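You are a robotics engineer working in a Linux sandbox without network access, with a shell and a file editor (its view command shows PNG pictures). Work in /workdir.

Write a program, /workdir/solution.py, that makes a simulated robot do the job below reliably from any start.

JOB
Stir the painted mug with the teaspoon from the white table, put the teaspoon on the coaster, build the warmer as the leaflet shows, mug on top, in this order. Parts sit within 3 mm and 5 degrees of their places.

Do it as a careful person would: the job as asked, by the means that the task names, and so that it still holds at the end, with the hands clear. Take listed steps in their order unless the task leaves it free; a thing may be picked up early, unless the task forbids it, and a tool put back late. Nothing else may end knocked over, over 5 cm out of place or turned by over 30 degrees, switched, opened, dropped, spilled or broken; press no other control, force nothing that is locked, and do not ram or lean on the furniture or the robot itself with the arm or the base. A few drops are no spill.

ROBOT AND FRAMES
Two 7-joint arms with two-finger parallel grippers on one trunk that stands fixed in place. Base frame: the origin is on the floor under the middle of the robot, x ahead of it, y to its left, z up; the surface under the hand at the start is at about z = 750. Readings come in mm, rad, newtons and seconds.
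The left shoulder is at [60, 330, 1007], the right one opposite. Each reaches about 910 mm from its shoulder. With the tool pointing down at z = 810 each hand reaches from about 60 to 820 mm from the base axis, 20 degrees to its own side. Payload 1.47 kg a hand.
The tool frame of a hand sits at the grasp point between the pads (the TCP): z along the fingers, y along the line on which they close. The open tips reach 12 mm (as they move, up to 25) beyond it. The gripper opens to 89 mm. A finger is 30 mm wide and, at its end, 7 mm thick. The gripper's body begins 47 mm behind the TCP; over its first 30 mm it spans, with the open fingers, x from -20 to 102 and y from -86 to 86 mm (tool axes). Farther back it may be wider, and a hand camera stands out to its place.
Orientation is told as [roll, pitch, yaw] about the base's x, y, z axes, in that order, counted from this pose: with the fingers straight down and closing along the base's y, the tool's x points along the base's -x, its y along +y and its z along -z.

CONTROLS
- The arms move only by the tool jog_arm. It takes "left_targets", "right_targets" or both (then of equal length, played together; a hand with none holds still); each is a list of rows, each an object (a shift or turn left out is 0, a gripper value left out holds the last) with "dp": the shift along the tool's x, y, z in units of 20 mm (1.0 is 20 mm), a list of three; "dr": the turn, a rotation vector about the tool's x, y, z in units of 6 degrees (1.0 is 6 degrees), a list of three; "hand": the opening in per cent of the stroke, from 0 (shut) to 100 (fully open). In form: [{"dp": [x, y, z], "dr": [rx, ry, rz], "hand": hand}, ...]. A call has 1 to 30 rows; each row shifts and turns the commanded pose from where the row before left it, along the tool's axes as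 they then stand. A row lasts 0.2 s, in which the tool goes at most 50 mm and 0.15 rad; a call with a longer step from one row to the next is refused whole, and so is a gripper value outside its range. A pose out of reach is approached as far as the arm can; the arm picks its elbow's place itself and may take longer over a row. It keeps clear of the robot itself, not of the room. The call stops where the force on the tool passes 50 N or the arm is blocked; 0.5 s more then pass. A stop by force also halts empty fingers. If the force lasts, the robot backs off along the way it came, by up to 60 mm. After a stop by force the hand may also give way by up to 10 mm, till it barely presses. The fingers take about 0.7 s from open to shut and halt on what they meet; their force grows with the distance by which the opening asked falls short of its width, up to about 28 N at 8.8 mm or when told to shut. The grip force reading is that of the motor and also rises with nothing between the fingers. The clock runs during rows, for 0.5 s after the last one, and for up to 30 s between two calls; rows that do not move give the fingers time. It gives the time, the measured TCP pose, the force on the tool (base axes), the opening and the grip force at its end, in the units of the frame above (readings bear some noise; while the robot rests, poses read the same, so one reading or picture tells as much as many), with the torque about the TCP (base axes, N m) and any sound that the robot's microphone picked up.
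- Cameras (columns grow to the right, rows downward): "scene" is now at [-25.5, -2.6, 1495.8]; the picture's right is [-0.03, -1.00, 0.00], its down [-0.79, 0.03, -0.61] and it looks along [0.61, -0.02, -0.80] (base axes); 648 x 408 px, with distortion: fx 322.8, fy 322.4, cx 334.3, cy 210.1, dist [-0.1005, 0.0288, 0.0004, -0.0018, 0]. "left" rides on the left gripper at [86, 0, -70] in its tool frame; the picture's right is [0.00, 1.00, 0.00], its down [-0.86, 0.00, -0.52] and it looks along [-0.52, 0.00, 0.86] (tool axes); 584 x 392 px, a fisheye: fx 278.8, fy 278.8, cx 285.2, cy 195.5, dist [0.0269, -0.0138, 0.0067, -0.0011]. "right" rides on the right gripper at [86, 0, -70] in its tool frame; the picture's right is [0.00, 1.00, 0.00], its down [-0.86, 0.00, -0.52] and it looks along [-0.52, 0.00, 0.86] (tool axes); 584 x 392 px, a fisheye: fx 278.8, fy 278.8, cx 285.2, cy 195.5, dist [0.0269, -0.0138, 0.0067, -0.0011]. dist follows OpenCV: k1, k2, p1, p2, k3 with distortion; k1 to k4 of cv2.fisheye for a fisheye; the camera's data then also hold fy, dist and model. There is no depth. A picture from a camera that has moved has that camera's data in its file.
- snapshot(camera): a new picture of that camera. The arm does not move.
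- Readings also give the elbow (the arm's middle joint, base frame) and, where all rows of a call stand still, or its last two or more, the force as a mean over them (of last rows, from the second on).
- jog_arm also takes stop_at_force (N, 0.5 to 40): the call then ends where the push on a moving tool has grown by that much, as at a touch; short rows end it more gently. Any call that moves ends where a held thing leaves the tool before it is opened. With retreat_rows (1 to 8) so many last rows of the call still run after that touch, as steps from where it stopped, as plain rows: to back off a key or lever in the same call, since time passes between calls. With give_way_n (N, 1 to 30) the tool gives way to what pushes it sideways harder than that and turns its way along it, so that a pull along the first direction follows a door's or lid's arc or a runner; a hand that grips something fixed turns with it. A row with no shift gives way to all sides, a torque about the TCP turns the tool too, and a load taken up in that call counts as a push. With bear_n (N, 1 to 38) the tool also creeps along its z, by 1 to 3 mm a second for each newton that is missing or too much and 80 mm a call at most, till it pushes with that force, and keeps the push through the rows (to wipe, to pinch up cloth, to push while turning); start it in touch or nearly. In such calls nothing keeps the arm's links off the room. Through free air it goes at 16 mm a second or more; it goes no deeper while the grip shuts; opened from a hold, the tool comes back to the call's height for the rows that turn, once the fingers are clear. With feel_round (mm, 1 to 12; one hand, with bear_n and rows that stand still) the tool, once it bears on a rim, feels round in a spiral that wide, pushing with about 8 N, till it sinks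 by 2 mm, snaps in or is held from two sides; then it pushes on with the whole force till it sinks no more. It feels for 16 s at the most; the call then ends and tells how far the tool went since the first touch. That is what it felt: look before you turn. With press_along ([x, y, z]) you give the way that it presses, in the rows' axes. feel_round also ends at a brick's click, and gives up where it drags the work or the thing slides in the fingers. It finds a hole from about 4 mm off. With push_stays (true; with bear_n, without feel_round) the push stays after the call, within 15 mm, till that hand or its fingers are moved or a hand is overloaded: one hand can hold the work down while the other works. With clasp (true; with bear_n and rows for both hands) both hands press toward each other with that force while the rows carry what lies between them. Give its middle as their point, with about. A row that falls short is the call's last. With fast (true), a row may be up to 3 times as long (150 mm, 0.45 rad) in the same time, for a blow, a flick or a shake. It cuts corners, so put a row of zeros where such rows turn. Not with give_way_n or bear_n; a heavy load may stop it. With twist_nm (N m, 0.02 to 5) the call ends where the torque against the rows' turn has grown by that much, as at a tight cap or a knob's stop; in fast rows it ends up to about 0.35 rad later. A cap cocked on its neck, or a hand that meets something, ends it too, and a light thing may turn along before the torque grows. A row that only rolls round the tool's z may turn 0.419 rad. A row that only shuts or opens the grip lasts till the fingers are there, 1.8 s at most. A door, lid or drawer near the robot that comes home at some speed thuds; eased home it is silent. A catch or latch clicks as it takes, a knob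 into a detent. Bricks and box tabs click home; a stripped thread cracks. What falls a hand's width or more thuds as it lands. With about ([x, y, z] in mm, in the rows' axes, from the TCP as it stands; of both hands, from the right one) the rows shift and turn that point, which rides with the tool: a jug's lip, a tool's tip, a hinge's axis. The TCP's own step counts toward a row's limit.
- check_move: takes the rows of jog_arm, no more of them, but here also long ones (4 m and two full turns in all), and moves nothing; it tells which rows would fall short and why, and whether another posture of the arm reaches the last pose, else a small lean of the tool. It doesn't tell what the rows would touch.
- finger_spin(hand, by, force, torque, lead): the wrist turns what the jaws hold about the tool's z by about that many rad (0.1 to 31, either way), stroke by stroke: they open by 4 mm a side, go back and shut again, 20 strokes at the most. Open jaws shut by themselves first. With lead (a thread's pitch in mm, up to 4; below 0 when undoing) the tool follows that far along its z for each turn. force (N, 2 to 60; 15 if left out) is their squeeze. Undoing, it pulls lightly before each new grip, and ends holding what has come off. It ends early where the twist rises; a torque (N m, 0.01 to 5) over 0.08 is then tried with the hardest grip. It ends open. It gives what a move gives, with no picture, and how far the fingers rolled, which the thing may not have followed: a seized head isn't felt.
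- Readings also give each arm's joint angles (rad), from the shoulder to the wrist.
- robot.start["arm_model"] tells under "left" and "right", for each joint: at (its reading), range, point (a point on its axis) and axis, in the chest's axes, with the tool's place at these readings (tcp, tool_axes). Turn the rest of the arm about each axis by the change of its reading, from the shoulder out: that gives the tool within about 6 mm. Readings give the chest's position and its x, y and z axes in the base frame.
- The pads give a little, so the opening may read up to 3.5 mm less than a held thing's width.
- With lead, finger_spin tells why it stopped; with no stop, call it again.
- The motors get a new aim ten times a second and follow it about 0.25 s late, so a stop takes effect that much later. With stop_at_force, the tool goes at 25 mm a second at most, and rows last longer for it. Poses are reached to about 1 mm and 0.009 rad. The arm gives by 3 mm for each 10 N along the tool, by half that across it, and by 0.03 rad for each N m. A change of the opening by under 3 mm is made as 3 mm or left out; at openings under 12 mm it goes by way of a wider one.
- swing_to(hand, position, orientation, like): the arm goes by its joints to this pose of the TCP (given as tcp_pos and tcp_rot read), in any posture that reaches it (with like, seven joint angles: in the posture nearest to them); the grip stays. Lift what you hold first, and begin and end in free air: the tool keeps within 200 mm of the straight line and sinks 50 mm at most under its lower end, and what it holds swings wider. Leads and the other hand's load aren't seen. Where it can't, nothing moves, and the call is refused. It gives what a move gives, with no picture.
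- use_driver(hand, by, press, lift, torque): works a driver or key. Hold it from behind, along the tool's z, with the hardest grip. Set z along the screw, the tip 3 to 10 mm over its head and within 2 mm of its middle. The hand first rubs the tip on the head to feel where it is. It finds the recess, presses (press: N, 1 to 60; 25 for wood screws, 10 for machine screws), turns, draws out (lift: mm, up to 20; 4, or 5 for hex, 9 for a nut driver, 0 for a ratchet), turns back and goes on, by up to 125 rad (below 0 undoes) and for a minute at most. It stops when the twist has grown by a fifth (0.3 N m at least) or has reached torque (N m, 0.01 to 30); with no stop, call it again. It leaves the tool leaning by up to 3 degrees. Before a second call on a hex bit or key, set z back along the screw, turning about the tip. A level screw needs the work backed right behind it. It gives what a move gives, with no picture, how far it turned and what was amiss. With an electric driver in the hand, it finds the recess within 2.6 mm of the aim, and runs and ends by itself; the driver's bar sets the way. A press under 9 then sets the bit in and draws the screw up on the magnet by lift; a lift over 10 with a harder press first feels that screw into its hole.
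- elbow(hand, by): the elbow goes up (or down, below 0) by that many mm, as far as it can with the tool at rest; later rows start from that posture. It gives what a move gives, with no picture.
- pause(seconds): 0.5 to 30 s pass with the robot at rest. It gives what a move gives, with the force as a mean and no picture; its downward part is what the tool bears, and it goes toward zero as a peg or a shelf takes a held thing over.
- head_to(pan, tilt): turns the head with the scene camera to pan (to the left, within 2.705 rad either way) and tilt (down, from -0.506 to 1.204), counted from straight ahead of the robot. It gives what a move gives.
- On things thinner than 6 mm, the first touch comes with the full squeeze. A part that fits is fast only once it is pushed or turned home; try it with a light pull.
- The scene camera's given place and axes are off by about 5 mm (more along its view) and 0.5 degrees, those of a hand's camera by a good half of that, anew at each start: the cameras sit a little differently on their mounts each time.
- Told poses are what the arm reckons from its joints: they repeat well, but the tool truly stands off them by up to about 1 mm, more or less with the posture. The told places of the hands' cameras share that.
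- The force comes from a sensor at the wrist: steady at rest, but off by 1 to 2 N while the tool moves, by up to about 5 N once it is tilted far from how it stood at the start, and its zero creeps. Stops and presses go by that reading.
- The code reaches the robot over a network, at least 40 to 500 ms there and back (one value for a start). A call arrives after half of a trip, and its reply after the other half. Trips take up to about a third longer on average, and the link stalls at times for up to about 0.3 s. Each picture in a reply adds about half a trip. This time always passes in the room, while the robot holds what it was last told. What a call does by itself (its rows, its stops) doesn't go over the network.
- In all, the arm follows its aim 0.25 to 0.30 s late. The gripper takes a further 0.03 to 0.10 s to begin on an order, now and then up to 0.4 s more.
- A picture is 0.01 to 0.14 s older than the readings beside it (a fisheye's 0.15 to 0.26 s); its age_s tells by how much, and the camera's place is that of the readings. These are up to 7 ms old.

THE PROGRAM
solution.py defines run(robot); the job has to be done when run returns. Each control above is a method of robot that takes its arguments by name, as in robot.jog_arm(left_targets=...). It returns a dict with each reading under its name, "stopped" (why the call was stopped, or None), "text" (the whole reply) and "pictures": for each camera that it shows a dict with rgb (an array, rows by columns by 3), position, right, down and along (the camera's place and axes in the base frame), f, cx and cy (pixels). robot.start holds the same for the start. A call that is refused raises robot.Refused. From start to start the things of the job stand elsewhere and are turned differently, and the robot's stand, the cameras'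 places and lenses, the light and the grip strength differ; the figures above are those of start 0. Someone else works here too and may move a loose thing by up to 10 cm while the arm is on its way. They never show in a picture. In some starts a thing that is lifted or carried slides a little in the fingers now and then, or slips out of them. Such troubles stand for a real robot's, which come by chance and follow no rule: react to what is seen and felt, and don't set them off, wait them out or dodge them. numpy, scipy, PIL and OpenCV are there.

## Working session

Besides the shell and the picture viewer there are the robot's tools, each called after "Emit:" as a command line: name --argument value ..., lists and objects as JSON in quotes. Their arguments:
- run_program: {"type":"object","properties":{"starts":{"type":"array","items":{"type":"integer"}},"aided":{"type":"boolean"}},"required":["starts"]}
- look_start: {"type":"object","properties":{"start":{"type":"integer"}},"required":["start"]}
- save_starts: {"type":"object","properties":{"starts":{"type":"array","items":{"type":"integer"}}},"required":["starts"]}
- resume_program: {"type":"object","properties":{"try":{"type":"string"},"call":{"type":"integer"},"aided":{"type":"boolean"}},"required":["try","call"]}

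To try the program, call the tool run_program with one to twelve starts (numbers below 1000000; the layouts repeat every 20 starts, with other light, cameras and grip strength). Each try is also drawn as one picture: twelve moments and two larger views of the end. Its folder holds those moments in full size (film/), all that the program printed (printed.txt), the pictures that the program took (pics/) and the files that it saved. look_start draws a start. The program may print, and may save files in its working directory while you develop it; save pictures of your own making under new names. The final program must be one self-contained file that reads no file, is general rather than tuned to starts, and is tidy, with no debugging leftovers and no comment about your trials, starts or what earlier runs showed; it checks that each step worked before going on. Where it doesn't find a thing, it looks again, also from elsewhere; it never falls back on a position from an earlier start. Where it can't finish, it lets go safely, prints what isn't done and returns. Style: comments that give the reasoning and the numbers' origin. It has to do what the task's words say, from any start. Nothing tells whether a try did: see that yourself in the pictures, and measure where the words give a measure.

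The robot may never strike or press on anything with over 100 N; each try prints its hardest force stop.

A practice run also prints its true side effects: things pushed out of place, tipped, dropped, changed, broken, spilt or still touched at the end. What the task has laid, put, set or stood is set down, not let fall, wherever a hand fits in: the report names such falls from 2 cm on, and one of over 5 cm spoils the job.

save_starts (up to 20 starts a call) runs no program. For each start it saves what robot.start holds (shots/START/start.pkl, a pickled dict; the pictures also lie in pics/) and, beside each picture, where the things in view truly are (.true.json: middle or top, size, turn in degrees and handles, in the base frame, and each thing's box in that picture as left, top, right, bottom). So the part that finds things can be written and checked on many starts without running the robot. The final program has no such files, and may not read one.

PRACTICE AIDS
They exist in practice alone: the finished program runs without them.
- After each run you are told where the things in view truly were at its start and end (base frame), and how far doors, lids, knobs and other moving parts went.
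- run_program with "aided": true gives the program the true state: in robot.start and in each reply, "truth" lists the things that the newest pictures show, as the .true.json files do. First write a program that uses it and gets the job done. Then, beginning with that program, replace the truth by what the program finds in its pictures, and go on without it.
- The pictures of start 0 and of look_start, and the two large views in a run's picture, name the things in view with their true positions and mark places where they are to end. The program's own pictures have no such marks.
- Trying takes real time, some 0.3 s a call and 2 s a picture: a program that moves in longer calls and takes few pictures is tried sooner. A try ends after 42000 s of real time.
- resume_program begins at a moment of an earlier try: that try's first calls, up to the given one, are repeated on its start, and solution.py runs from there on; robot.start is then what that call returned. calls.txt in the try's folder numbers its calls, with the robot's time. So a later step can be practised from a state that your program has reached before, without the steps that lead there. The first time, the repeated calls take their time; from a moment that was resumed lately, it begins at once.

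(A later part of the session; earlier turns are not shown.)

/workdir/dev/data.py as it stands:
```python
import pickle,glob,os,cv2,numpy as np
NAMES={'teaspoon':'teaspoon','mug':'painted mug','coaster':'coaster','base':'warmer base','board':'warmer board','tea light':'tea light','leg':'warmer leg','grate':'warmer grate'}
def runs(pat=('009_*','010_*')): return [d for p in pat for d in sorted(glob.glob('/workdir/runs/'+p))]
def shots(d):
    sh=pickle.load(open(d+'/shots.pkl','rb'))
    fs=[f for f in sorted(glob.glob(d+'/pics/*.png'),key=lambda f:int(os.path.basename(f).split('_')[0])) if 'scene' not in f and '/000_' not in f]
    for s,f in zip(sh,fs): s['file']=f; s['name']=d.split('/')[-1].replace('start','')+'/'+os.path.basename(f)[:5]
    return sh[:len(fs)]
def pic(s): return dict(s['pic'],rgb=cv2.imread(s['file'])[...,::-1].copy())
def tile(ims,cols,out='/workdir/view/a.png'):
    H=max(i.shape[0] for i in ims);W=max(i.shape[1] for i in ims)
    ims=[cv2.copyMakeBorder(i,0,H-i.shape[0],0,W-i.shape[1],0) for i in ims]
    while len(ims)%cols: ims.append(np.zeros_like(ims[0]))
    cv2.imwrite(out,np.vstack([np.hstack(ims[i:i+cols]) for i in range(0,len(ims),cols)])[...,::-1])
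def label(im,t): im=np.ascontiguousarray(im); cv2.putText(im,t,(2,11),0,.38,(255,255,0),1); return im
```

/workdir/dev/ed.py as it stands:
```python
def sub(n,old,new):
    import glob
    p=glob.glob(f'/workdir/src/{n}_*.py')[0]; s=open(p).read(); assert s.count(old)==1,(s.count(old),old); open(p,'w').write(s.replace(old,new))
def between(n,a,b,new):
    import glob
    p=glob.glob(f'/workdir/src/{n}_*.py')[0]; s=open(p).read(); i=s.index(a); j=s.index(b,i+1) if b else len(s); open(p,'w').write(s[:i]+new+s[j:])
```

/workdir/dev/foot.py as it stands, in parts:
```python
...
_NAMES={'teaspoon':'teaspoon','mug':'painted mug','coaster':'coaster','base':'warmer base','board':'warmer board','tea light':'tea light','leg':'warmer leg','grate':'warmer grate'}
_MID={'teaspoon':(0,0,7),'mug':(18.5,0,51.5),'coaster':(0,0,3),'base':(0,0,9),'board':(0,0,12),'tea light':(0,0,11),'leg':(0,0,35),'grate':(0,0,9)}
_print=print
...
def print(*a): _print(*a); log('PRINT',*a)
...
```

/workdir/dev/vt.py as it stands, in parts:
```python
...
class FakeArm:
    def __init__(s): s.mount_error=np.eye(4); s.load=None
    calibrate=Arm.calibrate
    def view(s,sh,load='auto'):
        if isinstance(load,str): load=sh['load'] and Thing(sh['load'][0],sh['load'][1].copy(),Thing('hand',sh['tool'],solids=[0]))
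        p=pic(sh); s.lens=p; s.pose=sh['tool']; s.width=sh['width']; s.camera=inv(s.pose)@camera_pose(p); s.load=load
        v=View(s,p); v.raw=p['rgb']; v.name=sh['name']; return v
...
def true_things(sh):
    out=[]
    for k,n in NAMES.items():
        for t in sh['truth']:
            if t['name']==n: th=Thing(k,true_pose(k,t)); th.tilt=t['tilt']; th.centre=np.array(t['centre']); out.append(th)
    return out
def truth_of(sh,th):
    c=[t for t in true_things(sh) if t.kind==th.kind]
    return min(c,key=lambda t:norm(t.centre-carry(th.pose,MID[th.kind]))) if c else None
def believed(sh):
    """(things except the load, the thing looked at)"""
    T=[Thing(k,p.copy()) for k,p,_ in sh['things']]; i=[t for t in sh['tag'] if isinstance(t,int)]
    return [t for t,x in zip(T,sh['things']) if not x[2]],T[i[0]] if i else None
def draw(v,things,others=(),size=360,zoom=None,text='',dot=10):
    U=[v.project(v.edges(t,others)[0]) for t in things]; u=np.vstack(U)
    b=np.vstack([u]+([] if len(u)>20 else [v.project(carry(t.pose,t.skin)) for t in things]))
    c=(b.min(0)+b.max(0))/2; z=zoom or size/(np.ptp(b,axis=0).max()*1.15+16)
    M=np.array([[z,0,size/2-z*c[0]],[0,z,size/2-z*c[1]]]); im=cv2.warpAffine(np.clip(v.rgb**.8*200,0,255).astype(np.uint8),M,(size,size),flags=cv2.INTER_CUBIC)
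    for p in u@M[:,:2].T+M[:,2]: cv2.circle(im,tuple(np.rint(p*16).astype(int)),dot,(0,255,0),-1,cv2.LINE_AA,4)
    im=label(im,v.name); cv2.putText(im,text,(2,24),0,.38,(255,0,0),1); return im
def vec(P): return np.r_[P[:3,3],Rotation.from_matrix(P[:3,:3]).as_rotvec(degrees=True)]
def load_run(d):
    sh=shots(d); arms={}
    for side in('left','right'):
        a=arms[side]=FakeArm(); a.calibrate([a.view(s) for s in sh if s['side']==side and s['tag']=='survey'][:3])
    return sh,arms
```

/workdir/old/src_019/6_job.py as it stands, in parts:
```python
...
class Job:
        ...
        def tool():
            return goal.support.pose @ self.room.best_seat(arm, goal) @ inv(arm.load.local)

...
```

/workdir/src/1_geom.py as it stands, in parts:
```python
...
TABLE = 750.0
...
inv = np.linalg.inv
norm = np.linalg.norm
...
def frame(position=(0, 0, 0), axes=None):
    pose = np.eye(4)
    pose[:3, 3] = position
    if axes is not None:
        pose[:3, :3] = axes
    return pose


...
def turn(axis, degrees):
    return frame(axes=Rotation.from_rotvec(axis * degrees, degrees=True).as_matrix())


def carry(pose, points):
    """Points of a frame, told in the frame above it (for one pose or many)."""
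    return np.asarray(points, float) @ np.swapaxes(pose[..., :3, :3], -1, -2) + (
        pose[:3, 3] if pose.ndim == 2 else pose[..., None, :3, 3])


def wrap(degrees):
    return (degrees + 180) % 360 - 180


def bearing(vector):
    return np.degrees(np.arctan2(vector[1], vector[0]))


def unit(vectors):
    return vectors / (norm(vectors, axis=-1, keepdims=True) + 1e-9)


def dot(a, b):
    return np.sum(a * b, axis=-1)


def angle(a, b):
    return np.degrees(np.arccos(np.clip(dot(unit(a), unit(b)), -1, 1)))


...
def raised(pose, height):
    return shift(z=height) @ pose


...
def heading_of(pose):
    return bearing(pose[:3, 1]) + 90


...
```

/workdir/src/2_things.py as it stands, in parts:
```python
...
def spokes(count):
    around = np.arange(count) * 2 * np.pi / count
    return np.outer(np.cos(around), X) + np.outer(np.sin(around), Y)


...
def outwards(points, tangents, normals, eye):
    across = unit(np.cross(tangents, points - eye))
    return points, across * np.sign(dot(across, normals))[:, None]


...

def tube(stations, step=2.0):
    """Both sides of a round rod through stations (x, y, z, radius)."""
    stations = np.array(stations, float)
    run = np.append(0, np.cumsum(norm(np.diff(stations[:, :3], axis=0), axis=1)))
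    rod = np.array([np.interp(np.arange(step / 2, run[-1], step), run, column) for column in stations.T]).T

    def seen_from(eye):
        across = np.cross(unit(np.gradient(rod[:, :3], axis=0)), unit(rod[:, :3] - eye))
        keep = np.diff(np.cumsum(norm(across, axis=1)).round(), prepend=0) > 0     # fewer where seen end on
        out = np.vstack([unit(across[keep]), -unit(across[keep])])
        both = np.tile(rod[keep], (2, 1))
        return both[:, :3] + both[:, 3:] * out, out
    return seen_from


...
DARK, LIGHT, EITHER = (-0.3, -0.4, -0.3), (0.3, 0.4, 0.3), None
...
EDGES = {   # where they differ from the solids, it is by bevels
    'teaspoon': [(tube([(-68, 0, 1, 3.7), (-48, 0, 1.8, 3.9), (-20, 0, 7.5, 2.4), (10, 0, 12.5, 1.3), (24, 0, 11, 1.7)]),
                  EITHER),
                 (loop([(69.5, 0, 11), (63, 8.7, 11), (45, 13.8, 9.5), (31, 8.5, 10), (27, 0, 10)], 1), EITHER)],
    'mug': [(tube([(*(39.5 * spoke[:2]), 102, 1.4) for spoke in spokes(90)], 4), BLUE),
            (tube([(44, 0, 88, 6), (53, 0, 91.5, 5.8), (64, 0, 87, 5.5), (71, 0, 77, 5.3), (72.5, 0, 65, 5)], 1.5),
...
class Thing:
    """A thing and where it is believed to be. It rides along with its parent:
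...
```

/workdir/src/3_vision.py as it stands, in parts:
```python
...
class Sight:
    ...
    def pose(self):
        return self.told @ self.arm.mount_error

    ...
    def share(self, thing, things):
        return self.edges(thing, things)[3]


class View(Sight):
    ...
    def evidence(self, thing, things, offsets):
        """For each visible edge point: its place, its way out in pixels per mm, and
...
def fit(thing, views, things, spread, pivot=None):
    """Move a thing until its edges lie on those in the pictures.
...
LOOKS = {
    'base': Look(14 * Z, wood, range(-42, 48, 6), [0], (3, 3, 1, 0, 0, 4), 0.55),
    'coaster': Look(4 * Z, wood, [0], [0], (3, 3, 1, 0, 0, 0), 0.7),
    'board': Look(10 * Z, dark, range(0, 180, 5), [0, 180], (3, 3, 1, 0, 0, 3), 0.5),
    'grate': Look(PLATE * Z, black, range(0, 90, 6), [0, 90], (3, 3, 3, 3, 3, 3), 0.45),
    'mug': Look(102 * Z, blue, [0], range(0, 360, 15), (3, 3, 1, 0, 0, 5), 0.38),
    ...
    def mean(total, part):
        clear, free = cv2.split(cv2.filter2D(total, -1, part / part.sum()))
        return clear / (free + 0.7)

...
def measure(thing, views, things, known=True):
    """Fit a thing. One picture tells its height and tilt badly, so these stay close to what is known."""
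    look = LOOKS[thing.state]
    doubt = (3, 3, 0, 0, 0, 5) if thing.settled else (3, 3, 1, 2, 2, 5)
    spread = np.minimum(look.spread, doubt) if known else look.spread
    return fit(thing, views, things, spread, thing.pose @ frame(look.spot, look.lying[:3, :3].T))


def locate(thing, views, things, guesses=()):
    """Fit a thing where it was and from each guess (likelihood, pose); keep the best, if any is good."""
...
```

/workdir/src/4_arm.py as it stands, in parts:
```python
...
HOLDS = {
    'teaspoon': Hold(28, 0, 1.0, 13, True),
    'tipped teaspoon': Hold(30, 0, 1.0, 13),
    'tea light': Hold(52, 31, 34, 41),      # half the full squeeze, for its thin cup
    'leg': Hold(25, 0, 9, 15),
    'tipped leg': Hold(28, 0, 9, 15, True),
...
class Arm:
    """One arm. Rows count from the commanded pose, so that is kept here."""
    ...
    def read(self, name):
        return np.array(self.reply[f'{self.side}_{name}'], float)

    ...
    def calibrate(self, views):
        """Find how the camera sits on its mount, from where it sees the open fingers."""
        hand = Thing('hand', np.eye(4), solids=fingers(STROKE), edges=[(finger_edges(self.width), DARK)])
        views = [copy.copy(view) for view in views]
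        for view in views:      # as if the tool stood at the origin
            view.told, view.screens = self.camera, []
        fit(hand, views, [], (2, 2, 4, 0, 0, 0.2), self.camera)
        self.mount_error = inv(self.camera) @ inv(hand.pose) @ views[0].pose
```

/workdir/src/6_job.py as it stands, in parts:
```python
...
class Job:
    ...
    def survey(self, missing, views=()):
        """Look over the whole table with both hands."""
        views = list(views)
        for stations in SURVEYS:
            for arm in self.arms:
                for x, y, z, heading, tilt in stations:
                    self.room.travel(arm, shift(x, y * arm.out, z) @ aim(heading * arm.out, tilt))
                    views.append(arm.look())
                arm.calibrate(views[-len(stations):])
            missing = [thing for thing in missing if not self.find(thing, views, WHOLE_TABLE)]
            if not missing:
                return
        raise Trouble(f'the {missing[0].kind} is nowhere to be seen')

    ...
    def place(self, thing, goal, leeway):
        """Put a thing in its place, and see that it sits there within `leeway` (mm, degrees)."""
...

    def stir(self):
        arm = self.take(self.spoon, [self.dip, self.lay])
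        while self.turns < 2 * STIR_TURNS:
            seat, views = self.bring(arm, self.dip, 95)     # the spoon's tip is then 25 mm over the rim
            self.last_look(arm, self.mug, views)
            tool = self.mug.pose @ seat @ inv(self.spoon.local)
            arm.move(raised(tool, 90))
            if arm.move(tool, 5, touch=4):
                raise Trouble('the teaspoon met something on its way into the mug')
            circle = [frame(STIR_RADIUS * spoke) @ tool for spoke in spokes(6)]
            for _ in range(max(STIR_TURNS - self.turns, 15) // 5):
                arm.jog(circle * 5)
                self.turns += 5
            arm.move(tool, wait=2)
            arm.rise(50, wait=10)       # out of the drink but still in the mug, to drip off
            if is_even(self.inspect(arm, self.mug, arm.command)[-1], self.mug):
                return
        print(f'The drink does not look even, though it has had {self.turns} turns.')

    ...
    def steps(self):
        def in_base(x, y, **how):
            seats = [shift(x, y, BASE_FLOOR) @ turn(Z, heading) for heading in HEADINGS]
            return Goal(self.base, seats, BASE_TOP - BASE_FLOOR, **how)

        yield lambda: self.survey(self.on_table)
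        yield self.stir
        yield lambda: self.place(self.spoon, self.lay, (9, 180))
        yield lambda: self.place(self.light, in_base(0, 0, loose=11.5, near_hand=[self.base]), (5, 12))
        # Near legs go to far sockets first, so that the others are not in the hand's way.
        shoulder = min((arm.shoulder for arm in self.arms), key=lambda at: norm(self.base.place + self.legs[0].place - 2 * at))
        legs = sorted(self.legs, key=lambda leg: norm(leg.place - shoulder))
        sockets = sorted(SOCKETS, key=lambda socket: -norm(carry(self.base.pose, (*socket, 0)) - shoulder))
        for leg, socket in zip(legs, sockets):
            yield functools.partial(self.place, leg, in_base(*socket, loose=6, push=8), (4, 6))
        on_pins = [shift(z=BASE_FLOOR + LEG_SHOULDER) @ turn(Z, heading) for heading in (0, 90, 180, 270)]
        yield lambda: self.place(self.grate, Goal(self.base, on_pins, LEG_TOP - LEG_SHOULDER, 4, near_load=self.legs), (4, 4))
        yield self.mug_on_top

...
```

```bash
cd /workdir && sed -i 's/s\/ \[0-9.\]\*s\$\/\//s\/ [0-9.]*s$\/\/; s\/ stops so far: [0-9]*, the hardest at [0-9]* N\/\//' dev/L
dev/M 021 136 | sed -n '1,/PUT teaspoon/p' | tail -62 | grep -v '^ [0-9]* [lr] 1 .* w [0-9.]*$' | cut -c1-260
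```

```text
LOC base 0.86 share 1.00 [599.7 -96.1 753.5] moved 1855.7 3.0 ERR [-0.3 1.9 3.5] tilt 0/0 dyaw 0.0
LOC coaster 0.90 share 1.00 [609.6 -322. 751.7] moved 1882.4 0.0 err [0.6 3. 1.7] tilt 0/0
LOC board 0.77 share 0.06 [630.7 204.1 752.3] moved 1873.5 0.0 err [0.7 -0.9 2.3] tilt 0/0 dyaw -0.0
LOC tea light 0.84 share 0.00 [563.9 168.3 761.8] moved 1857.4 1.8 ERR [0.1 -0.4 3.8] tilt 2/0
LOC teaspoon 0.78 share 1.00 [489.6 75.8 751.6] moved 1820.3 95.3 err [0.6 -0.1 1.6] tilt 1/0 dyaw -0.2
PLAN teaspoon mug right 85 -13
 24 r 12 [486.5 43.2 870.9] h 85 t 0 w 88.8
LOC teaspoon 0.70 share 1.00 [488.9 78.4 751.8] moved 2.7 0.5 err [-0.1 2.6 1.8] tilt 2/0 dyaw -0.3
 28 r 7 [491.8 105.4 802.5] h 84 t -14 w 27.5
MISS teaspoon 0.01 share 1.00 [488.9 78.4 751.8] moved 0.0 0.0 ERR [66.9 -73.4 1.8] tilt 2/13 dyaw -7.3
PRINT the teaspoon seems to have been moved; trying again
 31 r 2 [491.3 104.7 822.2] h 84 t -14 w 41.6
PLAN teaspoon mug right 85 -14
 34 r 6 [485.6 45.3 870.3] h 84 t 0 w 88.8
LOC teaspoon 0.56 share 0.75 [421.3 155.3 750.2] moved 102.4 10.7 err [-0.7 3.3 0.2] tilt 0/13 dyaw 3.3
PLAN teaspoon mug right 95 -12
 37 r 7 [424. 122.5 868.9] h 95 t 0 w 88.8
LOC teaspoon 0.70 share 1.00 [421.2 151.5 749.9] moved 3.8 2.5 err [-0.8 -0.6 -0.1] tilt 1/13 dyaw 0.9
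 41 r 7 [420.4 177.4 798.9] h 93 t -11 w 27.5
LOC teaspoon 0.51 share 1.00 [422.1 153.7 749.7] moved 2.4 0.7 err [0.1 1.6 -0.3] tilt 1/13 dyaw 0.2
 43 r 2 [420.7 175.2 794.1] h 92 t -11 w 27.5
 44 r 2 [420. 176.4 793.7] h 93 t -12 w 27.5
 45 r 2 [420.6 176.4 794.6] h 93 t -11 w 27.5
 46 r 4 [419.9 176.8 781.6] h 93 t -11 w 27.5
 47 r 9 [420.1 176.9 777.5] h 93 t -11 w 27.5 @7 touch
 50 r 5 [419.6 177.3 799.9] h 93 t -11 w 8.1
 52 r 24 [447.8 265.4 891.1] h 5 t 48 w 8.1
held teaspoon err [1.8 -1.2 -0.5] tilt 60/60 dyaw 4.1
LOC mug 0.72 share 1.00 [533.2 349.4 751.3] moved 1.9 0.2 err [1.3 2. 1.8] tilt 0/0 dyaw 1.2
 55 r 12 [524.7 346.8 978.9] h 20 t 68 w 8.1
held teaspoon err [1.8 -0.7 -0.] tilt 80/80 dyaw 12.4
 58 r 18 [524.9 347.5 884.9] h 20 t 68 w 8.1
 59 r 5 [543.7 347.2 884.1] h 20 t 68 w 8.1
 60 r 5 [543.7 347.1 884.1] h 20 t 68 w 8.1
 61 r 5 [543.7 347.1 884.1] h 20 t 68 w 8.1
 62 r 4 [525.9 347.1 884.3] h 20 t 68 w 8.1
 63 r 15 [525.8 347.5 933.6] h 20 t 68 w 8.1
 65 r 15 [449.2 266.5 891.5] h 5 t 48 w 8.1
held teaspoon err [1.1 -1.1 -1.1] tilt 60/60 dyaw 4.3
LOC mug 0.71 share 1.00 [533. 349.4 751.5] moved 0.3 0.1 err [1.1 2.1 2.] tilt 0/0 dyaw 1.3
EVEN False 15
 68 r 30 [544.8 -373.3 852.] h 105 t 0 w 8.1
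held teaspoon err [0.3 -0.3 -1.2] tilt 12/17 dyaw 2.9
LOC coaster 0.99 share 1.00 [608.4 -324.3 749.8] moved 3.2 0.0 err [-0.6 0.7 -0.2] tilt 0/0
 71 r 8 [599.9 -291.5 810.2] h 105 t -12 w 8.1
held teaspoon err [0.8 -0.2 -0.9] tilt 0/13 dyaw 2.1
LOC coaster 0.96 share 0.68 [608.8 -325.3 750.] moved 1.1 0.0 err [-0.2 -0.3 0.] tilt 0/0
aim 0.71 [-0.4 -0.4 0.2] 0.6
 73 r 6 [600. -294.2 788.] h 105 t -12 w 8.1
 74 r 2 [599.9 -293.3 787.9] h 105 t -12 w 8.1
 75 r 5 [601.4 -293.3 783.6] h 105 t -12 w 8.1 @5 the force on the tool passed its limit at 50 N (the readings are from after the stop)
 77 r 3 [600.9 -293. 813.8] h 105 t -12 w 21.6
PUT teaspoon 1
```

```bash
cd /workdir && for f in runs/0*/log.txt; do grep -m1 -o '[0-9]* [0-9]* [0-9.]* [lr] [0-9]* \[[^]]*\].*stops so far.*' $f | sed 's/ F .*stops so far//' | cut -c1-110 | sed "s|^|$f |"; done; cat > /tmp/m8.py <<'E'
exec(open('/workdir/dev/vt.py').read())
R=[];B=collections.defaultdict(list)
for d in runs(['016_*','020_*','021_*']):
    sh,arms=load_run(d); seen=set()
    for s in sh:
        if s['tag']=='survey' or 'last_look' in s['tag'] or s['load']: continue
        T,th=believed(s)
        if th is None or th.kind!='mug': continue
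        t=truth_of(s,th)
        if t is None or tuple(t.centre) in seen: continue
        v=arms[s['side']].view(s)
        if angle(v.tool[:3,2],-Z)>30: continue
        seen.add(tuple(t.centre)); z=750 if t.place[2]<780 else 819
        th.pose=frame((*th.place[:2],z))@turn(Z,bearing(th.pose[:3,0])); sc=fit(th,[v],T,(3,3,1,0,0,5))
        if sc>.75: R.append([*carry(inv(th.pose),t.centre)[:2],th.place[2]-z,wrap(bearing(t.pose[:3,0])-bearing(th.pose[:3,0])),wrap(heading_of(v.tool)-bearing(th.pose[:3,0]))])
R=np.array(R)
for name,k in(('all',R[:,4]<999),('cam on handle side',abs(R[:,4])<60),('opposite',abs(R[:,4])>120)): print(name,k.sum(),R[k,:4].mean(0),R[k,:4].std(0))
E
python3 /tmp/m8.py
```

```text
runs/021_start136/log.txt 75 632 122.6 r 5 [ 601.4 -293.3  783.6] h 105 t -12: 1, the hardest at 50 N stopped in row 5 (right hand): the
all 76 [18.09 -0.07  0.02  0.25] [0.69 0.56 0.4  0.9 ]
cam on handle side 70 [18.12 -0.1   0.04  0.07] [0.69 0.53 0.41 0.65]
opposite 6 [17.72  0.2  -0.12  2.4 ] [0.56 0.73 0.29 0.56]
```

```bash
cd /workdir
cat > /tmp/m9.py <<'E'
exec(open('/workdir/dev/vt.py').read())
ims=[]
for n in (133,127,136):
    sh,arms=load_run(f'/workdir/runs/021_start{n}')
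    i=[i for i,s in enumerate(sh) if s['load'] and s['load'][0]=='mug' and 'last_look' in s['tag']][0]
    for s in sh[i-2:i-1]+sh[i:i+2]:
        v=arms[s['side']].view(s); T,th=believed(s); m=v.load or th
        ims.append(draw(v,[m]+[t for t in T if t.kind=='grate' and m.place[2]>800],T,size=380,dot=6))
tile(ims,3)
E
python3 /tmp/m9.py
```

```text
(no output)
```

View /workdir/view/a.png

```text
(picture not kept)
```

```bash
cd /workdir && sed -i "s/'mug':(18.5,0,51.5)/'mug':(18.1,0,51.5)/" dev/vt.py dev/foot.py && cat > /tmp/c1.py <<'E'
exec(open('/workdir/dev/vt.py').read())
OUT={}
for d in runs([sys.argv[1]]):
    sh,arms=load_run(d); S=[]
    for i,s in enumerate(sh[:75]):
        if 'last_look' in s['tag'] or (s['load'] and s['load'][0]=='mug'): continue
        v=arms[s['side']].view(s); T=[t for t in true_things(s) if t.tilt<3 and not(s['load'] and t.kind==s['load'][0] and norm(t.place-v.load.place)<25)]
        for t in T:
            if t.kind in('mug','base','coaster','grate') and v.share(t,T)>.7:
                z=min((750,766,816,819),key=lambda z:abs(z-t.place[2])); P=frame((*t.place[:2],z),t.pose[:3,:3]); t.pose=P
                spot=LOOKS[t.kind].spot; sc=fit(t,[v],T,(3,3,0,0,0,3))
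                if sc>.6: S.append((i,s['side'],t.kind,v.pose,carry(inv(v.pose),carry(t.pose,spot)),carry(P,spot),carry(inv(v.pose),carry(v.tool,(0,0,0)))))
                t.pose=P
    OUT[d]=S
pickle.dump(OUT,open(f'/tmp/sight{sys.argv[1][:3]}.pkl','wb'))
E
(timeout 550 python3 /tmp/c1.py '021_*' & timeout 550 python3 /tmp/c1.py '016_*'; wait)
cat > /tmp/c2.py <<'E'
exec(open('/workdir/dev/vt.py').read())
from scipy.optimize import least_squares
D={**pickle.load(open('/tmp/sight016.pkl','rb')),**pickle.load(open('/tmp/sight021.pkl','rb'))}
def hit(s,t):
    C=s[3]@frame(s[6])@turn(np.array(t),1)@frame(-s[6]); r=C[:3,:3]@s[4]; return (C[:3,3]+r*(s[5][2]-C[2,3])/r[2])[:2]
def w(s): r=s[3][:3,:3]@s[4]; return abs(r[2])/norm(r)*300/max(norm(r),300)
A=[];TR={}
for d,S in D.items():
    for side in('left','right'):
        Q=[s for s in S if s[1]==side]
        f=least_squares(lambda t:np.r_[np.concatenate([(hit(s,t)-s[5][:2])*w(s) for s in Q]),t/.3],np.zeros(3),loss='soft_l1')
        G=[[s for s in Q if s[0]<6 and s[2]==k] for k in('mug','base','coaster','grate')]; G=[g for g in G if len(g)>1]
        def mis(t):
            H=[np.array([hit(s,t) for s in g]) for g in G]
            return np.r_[np.concatenate([(h-h.mean(0)).ravel() for h in H]),t/(.3,.3,.2)]
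        g=least_squares(mis,np.zeros(3),loss='soft_l1')
        A.append(np.r_[f.x,g.x,len(Q),f.fun.std()]); TR[d,side]=(f.x,g.x)
A=np.array(A); k=A[:,6]>25
print(k.sum(),'true sd',A[k,:3].std(0),'mean',A[k,:3].mean(0),'survey-true sd',(A[k,3:6]-A[k,:3]).std(0),'mean',(A[k,3:6]-A[k,:3]).mean(0),'resid',A[k,7].mean())
pickle.dump(TR,open('/tmp/tilts.pkl','wb'))
for d in D:
    if d[-3:] in('133','136','128','137'): print(d[-3:],*[x for side in('left','right') for x in TR[d,side]])
E
python3 /tmp/c2.py
```

```text
30 true sd [0.22 0.15 0.13] mean [-0.02  0.06 -0.03] survey-true sd [0.1  0.07 0.11] mean [-0.02 -0.01  0.03] resid 0.4774206269028562
128 [ 0.04  0.32 -0.04] [-0.01  0.25 -0.04] [-0.22 -0.06  0.01] [-0.26 -0.11  0.04]
133 [-0.04 -0.    0.06] [-0.05 -0.03  0.01] [0.02 0.33 0.06] [0.09 0.31 0.04]
136 [-0.08 -0.07 -0.1 ] [-0.19 -0.1   0.07] [-0.22  0.18  0.07] [-0.16  0.19  0.06]
137 [-0.02  0.32 -0.02] [ 0.    0.25 -0.02] [-0.27  0.24  0.1 ] [-0.23  0.22  0.13]
```

```bash
cd /workdir && cat > /tmp/e.py <<'E'
exec(open('dev/ed.py').read())
sub(4,'''        self.mount_error = inv(self.camera) @ inv(hand.pose) @ views[0].pose
''','''        self.mount_error = inv(self.camera) @ inv(hand.pose) @ views[0].pose

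    def align(self, views, landmarks, things):
        """The fingers don't tell a tilted camera from a shifted one. So it is turned about
        the TCP, by least squares, until its views agree on where things stand on the table."""
        rows = [np.eye(3, 4) * 0.7 / 0.3]      # sightings err by 0.7 mm, mounts by 0.3 degrees
        for thing in landmarks:
            was, sightings = raised(thing.pose, TABLE - thing.place[2]), []
            for view in views:
                thing.pose = was
                if view.share(thing, things) > 0.7 and fit(thing, [view], things, (3, 3, 0, 0, 0, 3)) > 0.6:
                    spot = carry(thing.pose, LOOKS[thing.kind].spot)
                    ray, moves = spot - view.pose[:3, 3], np.radians(np.cross(view.tool[:3, :3].T, spot - view.tool[:3, 3]))
                    sightings.append(np.vstack([moves - moves[:, 2:] * ray / ray[2], spot]).T)
            thing.pose = was
            rows += [sighting - np.mean(sightings, axis=0) for sighting in sightings]
        rows = np.vstack([row for row in rows if norm(row[:, 3]) < 5])
        tilt = np.linalg.lstsq(rows[:, :3], -rows[:, 3], rcond=None)[0]
        self.mount_error = inv(self.camera) @ turn(tilt, 1) @ self.camera @ self.mount_error
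''')
sub(6,'''            if not missing:
                return
''','''            if not missing:
                return views
''')
sub(6,'''    def stir(self):
''','''    def look_round(self):
        views = self.survey(self.on_table)
        for arm in self.arms:
            arm.align([view for view in views if view.arm is arm], [self.mug, self.base, self.coaster], self.things)
        for thing in self.on_table:
            locate(thing, views, self.things)

    def stir(self):
''')
sub(6,"yield lambda: self.survey(self.on_table)","yield self.look_round")
sub(3,'''    look = LOOKS[thing.state]
    doubt''','''    look = LOOKS[thing.state]
    if thing.kind not in HOLDS:     # it never leaves the table
        thing.pose = raised(thing.pose, TABLE - thing.place[2])
    doubt''')
s=open('dev/vt.py').read()
s=s.replace("    calibrate=Arm.calibrate\n","    calibrate=Arm.calibrate; align=Arm.align\n")
s=s.replace("a.calibrate([a.view(s) for s in sh if s['side']==side and s['tag']=='survey'][:3])","V=[a.view(s) for s in sh if s['side']==side and s['tag']=='survey'][:3]; a.calibrate(V)\n        T=believed([s for s in sh if s['tag']!='survey'][0])[0]; m=a.mount_error; a.align(V,T[:3],T); a.tilt=vec(inv(m)@a.mount_error)[3:]")
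open('dev/vt.py','w').write(s)
E
python3 /tmp/e.py
cat > /tmp/c3.py <<'E'
exec(open('/workdir/dev/vt.py').read())
TR=pickle.load(open('/tmp/tilts.pkl','rb')); A=[]
for d in runs(['016_*','021_*']):
    sh,arms=load_run(d)
    for side in arms:
        if sum(s['side']==side for s in sh)>15: A.append(np.r_[arms[side].tilt-TR[d,side][0],TR[d,side][1]-TR[d,side][0],TR[d,side][0]])
print(len(A),np.std(A,0),np.abs(A).max(0))
E
python3 /tmp/c3.py; dev/M 021 135 | grep 'LOC base' | awk '{printf "%s/%s ", $5,$8}' | tr -d ']'
```

```text
33 [0.09 0.08 0.11 0.09 0.08 0.11 0.21 0.14 0.13] [0.24 0.24 0.26 0.21 0.18 0.25 0.35 0.33 0.42]
1.00/751. 0.99/751.3 0.73/751.1 0.79/750.5 0.88/750.5 0.92/751.2 0.27/750.9 0.22/751.1 0.78/750.9 0.81/750.7 0.41/751.3 0.52/751.1 0.50/751.3 0.71/751. 0.67/751.4 0.39/751.1 0.33/752.1 0.29/752.1 0.45/752.2 0.60/750.9 0.40/751.1 0.47/751.5 0.32/751.7 0.16/751.7 0.18/751.9 0.16/751.8 0.16/751.8 0.16/751.8 
```

```bash
cd /workdir && cat > /tmp/h1.py <<'E'
exec(open('/workdir/dev/vt.py').read())
from scipy.optimize import minimize
D=[];RIM=EDGES['mug'][:1]
for d in runs(['020_*','021_*']):
    sh,arms=load_run(d); n=0
    for s in sh:
        if s['tag']=='survey': continue
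        T,th=believed(s)
        if th is None or th.kind!='mug': continue
        t=truth_of(s,th); n+=1
        if t is None or n>11: continue
        v=arms[s['side']].view(s); th.pose=frame((*t.place[:2],750 if t.place[2]<780 else 819),t.pose[:3,:3]); EDGES['mug']=RIM
        if fit(th,[v],[],(1,1,.5,0,0,0))>.7: D.append((v,th))
print(len(D),np.mean([(t.place[2]-750)%69 if (t.place[2]-750)%69<30 else (t.place[2]-750)%69-69 for v,t in D]))
off=np.arange(-3,3.1,1.)
def score(E,D,b=1.2):
    EDGES['mug']=E; S=np.vstack([v.evidence(t,[],off)[2] for v,t in D]); return ((S/(3+S))@np.exp(-.5*(off/b)**2)).mean()
G=[(v,t) for v,t in D if t.place[2]>800 and norm((v.pose[:3,3]-t.place)[:2])>55]
def foot(r,z):
    n=spokes(120); P=r*n+z*Z
    def f(eye):
        k=dot(n,unit((eye-P)*(1,1,0)))>.3; k[0]=True
        return outwards(P[k],np.cross(Z,n[k]),n[k]-Z,eye)
    return f
for lo,hi in((55,80),(80,100),(100,400)):
    g=[(v,t) for v,t in G if lo<norm((v.pose[:3,3]-t.place)[:2])<hi]
    print(lo,len(g),[(z,*max((round(score([(foot(r,z),LIGHT)],g),2),r) for r in np.arange(33,42,.25))[::-1]) for z in(2,6,10)])
pickle.dump([(v.name) for v,t in D],open('/tmp/h.pkl','wb'))
EDGES['mug']=RIM+[(foot(38,6),LIGHT)]
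tile([draw(v,[t],size=380,dot=6) for v,t in sorted(G,key=lambda x:-norm((x[0].pose[:3,3]-x[1].place)[:2]))[::len(G)//3+1]],3)
E
python3 /tmp/h1.py | sed 's/np.float64//g'
```

```text
136 0.08468503250135401
55 8 [(2, (38.75), (1.25)), (6, (39.25), (1.26)), (10, (39.25), (1.28))]
80 4 [(2, (38.5), (1.18)), (6, (39.0), (1.22)), (10, (39.75), (1.23))]
100 5 [(2, (38.25), (1.9)), (6, (39.5), (1.9)), (10, (41.0), (1.83))]
```

View /workdir/view/a.png

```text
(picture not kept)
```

```bash
cd /workdir && cat > /tmp/e.py <<'E'
exec(open('dev/ed.py').read())
sub(2,'''def tube(stations, step=2.0):
    """Both sides of a round rod through stations (x, y, z, radius)."""
    stations = np.array(stations, float)
''','''def tube(stations, step=2.0, flat=1.0):
    """Both sides of a rod through stations (x, y, z, radius); it is round, or flattened except along y."""
    stations, squash = np.array(stations, float), np.array([flat, 1, flat])
''')
sub(2,"both[:, 3:] * out, out","both[:, 3:] * squash * unit(squash * out), out")
E
python3 /tmp/e.py; sed -n '1,/^def score/p' /tmp/h1.py | head -n -1 > /tmp/h2.py; cat >> /tmp/h2.py <<'E'
D=D[::3]
for v,t in D: v.screens=[]
def score(E,b):
    EDGES['mug']=E; t=Thing('mug'); R=[]
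    for v,m in D: t.pose=m.pose; R.append(v.evidence(t,[],off*b)[2])
    S=np.vstack(R); return ((S/(1.5+S))@np.exp(-.5*(off/1.2)**2)).mean()
def H(p): return [(tube([(46,0,p[0],p[1]),(55,0,p[2],p[3]),(p[4],0,p[4]+21,p[5]),(p[6],0,75,p[7]),(p[8],0,63,p[9])],1.5,p[10]/10),EITHER)]
p=np.array([88.5,6,91,5.8,65,5.5,71.5,5.3,72.5,5,8.]); t0=time.time()
for b,st in((2,1),(1.5,.6),(1,.4),(1,.2)):
    best=score(H(p),b)
    for i in list(range(11))*2:
        for s in(st,-st):
            q=p.copy(); q[i]+=s; moved=False
            while (x:=score(H(q),b))>best: best=x; p=q.copy(); q[i]+=s; moved=True
            if moved: break
    print(p,best,time.time()-t0,flush=True)
EDGES['mug']=H(p)
D.sort(key=lambda x:-abs(unit(carry(inv(x[1].pose),x[0].pose[:3,3])-(60,0,85))[1]))
tile([draw(v,[t],size=280,dot=6) for v,t in D[:3]+D[8::8]][:8],4)
E
timeout 560 python3 /tmp/h2.py
```

```text
136 0.08468503250135484
[92.5  7.  90.   5.8 65.   5.5 69.5  6.3 74.5  5.   6. ] 0.8473805405696041 1.023000955581665
[92.5  6.4 90.   5.8 65.6  6.1 70.1  5.7 74.5  5.6  6. ] 0.9835440379982928 1.9897704124450684
[92.1  6.4 90.   5.8 65.6  6.1 70.5  6.1 74.9  5.6  6.8] 1.155009221146256 3.0243828296661377
[92.1  6.2 90.   6.  65.6  5.9 70.5  6.1 74.7  5.6  6.8] 1.15917994445405 4.056306838989258
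```

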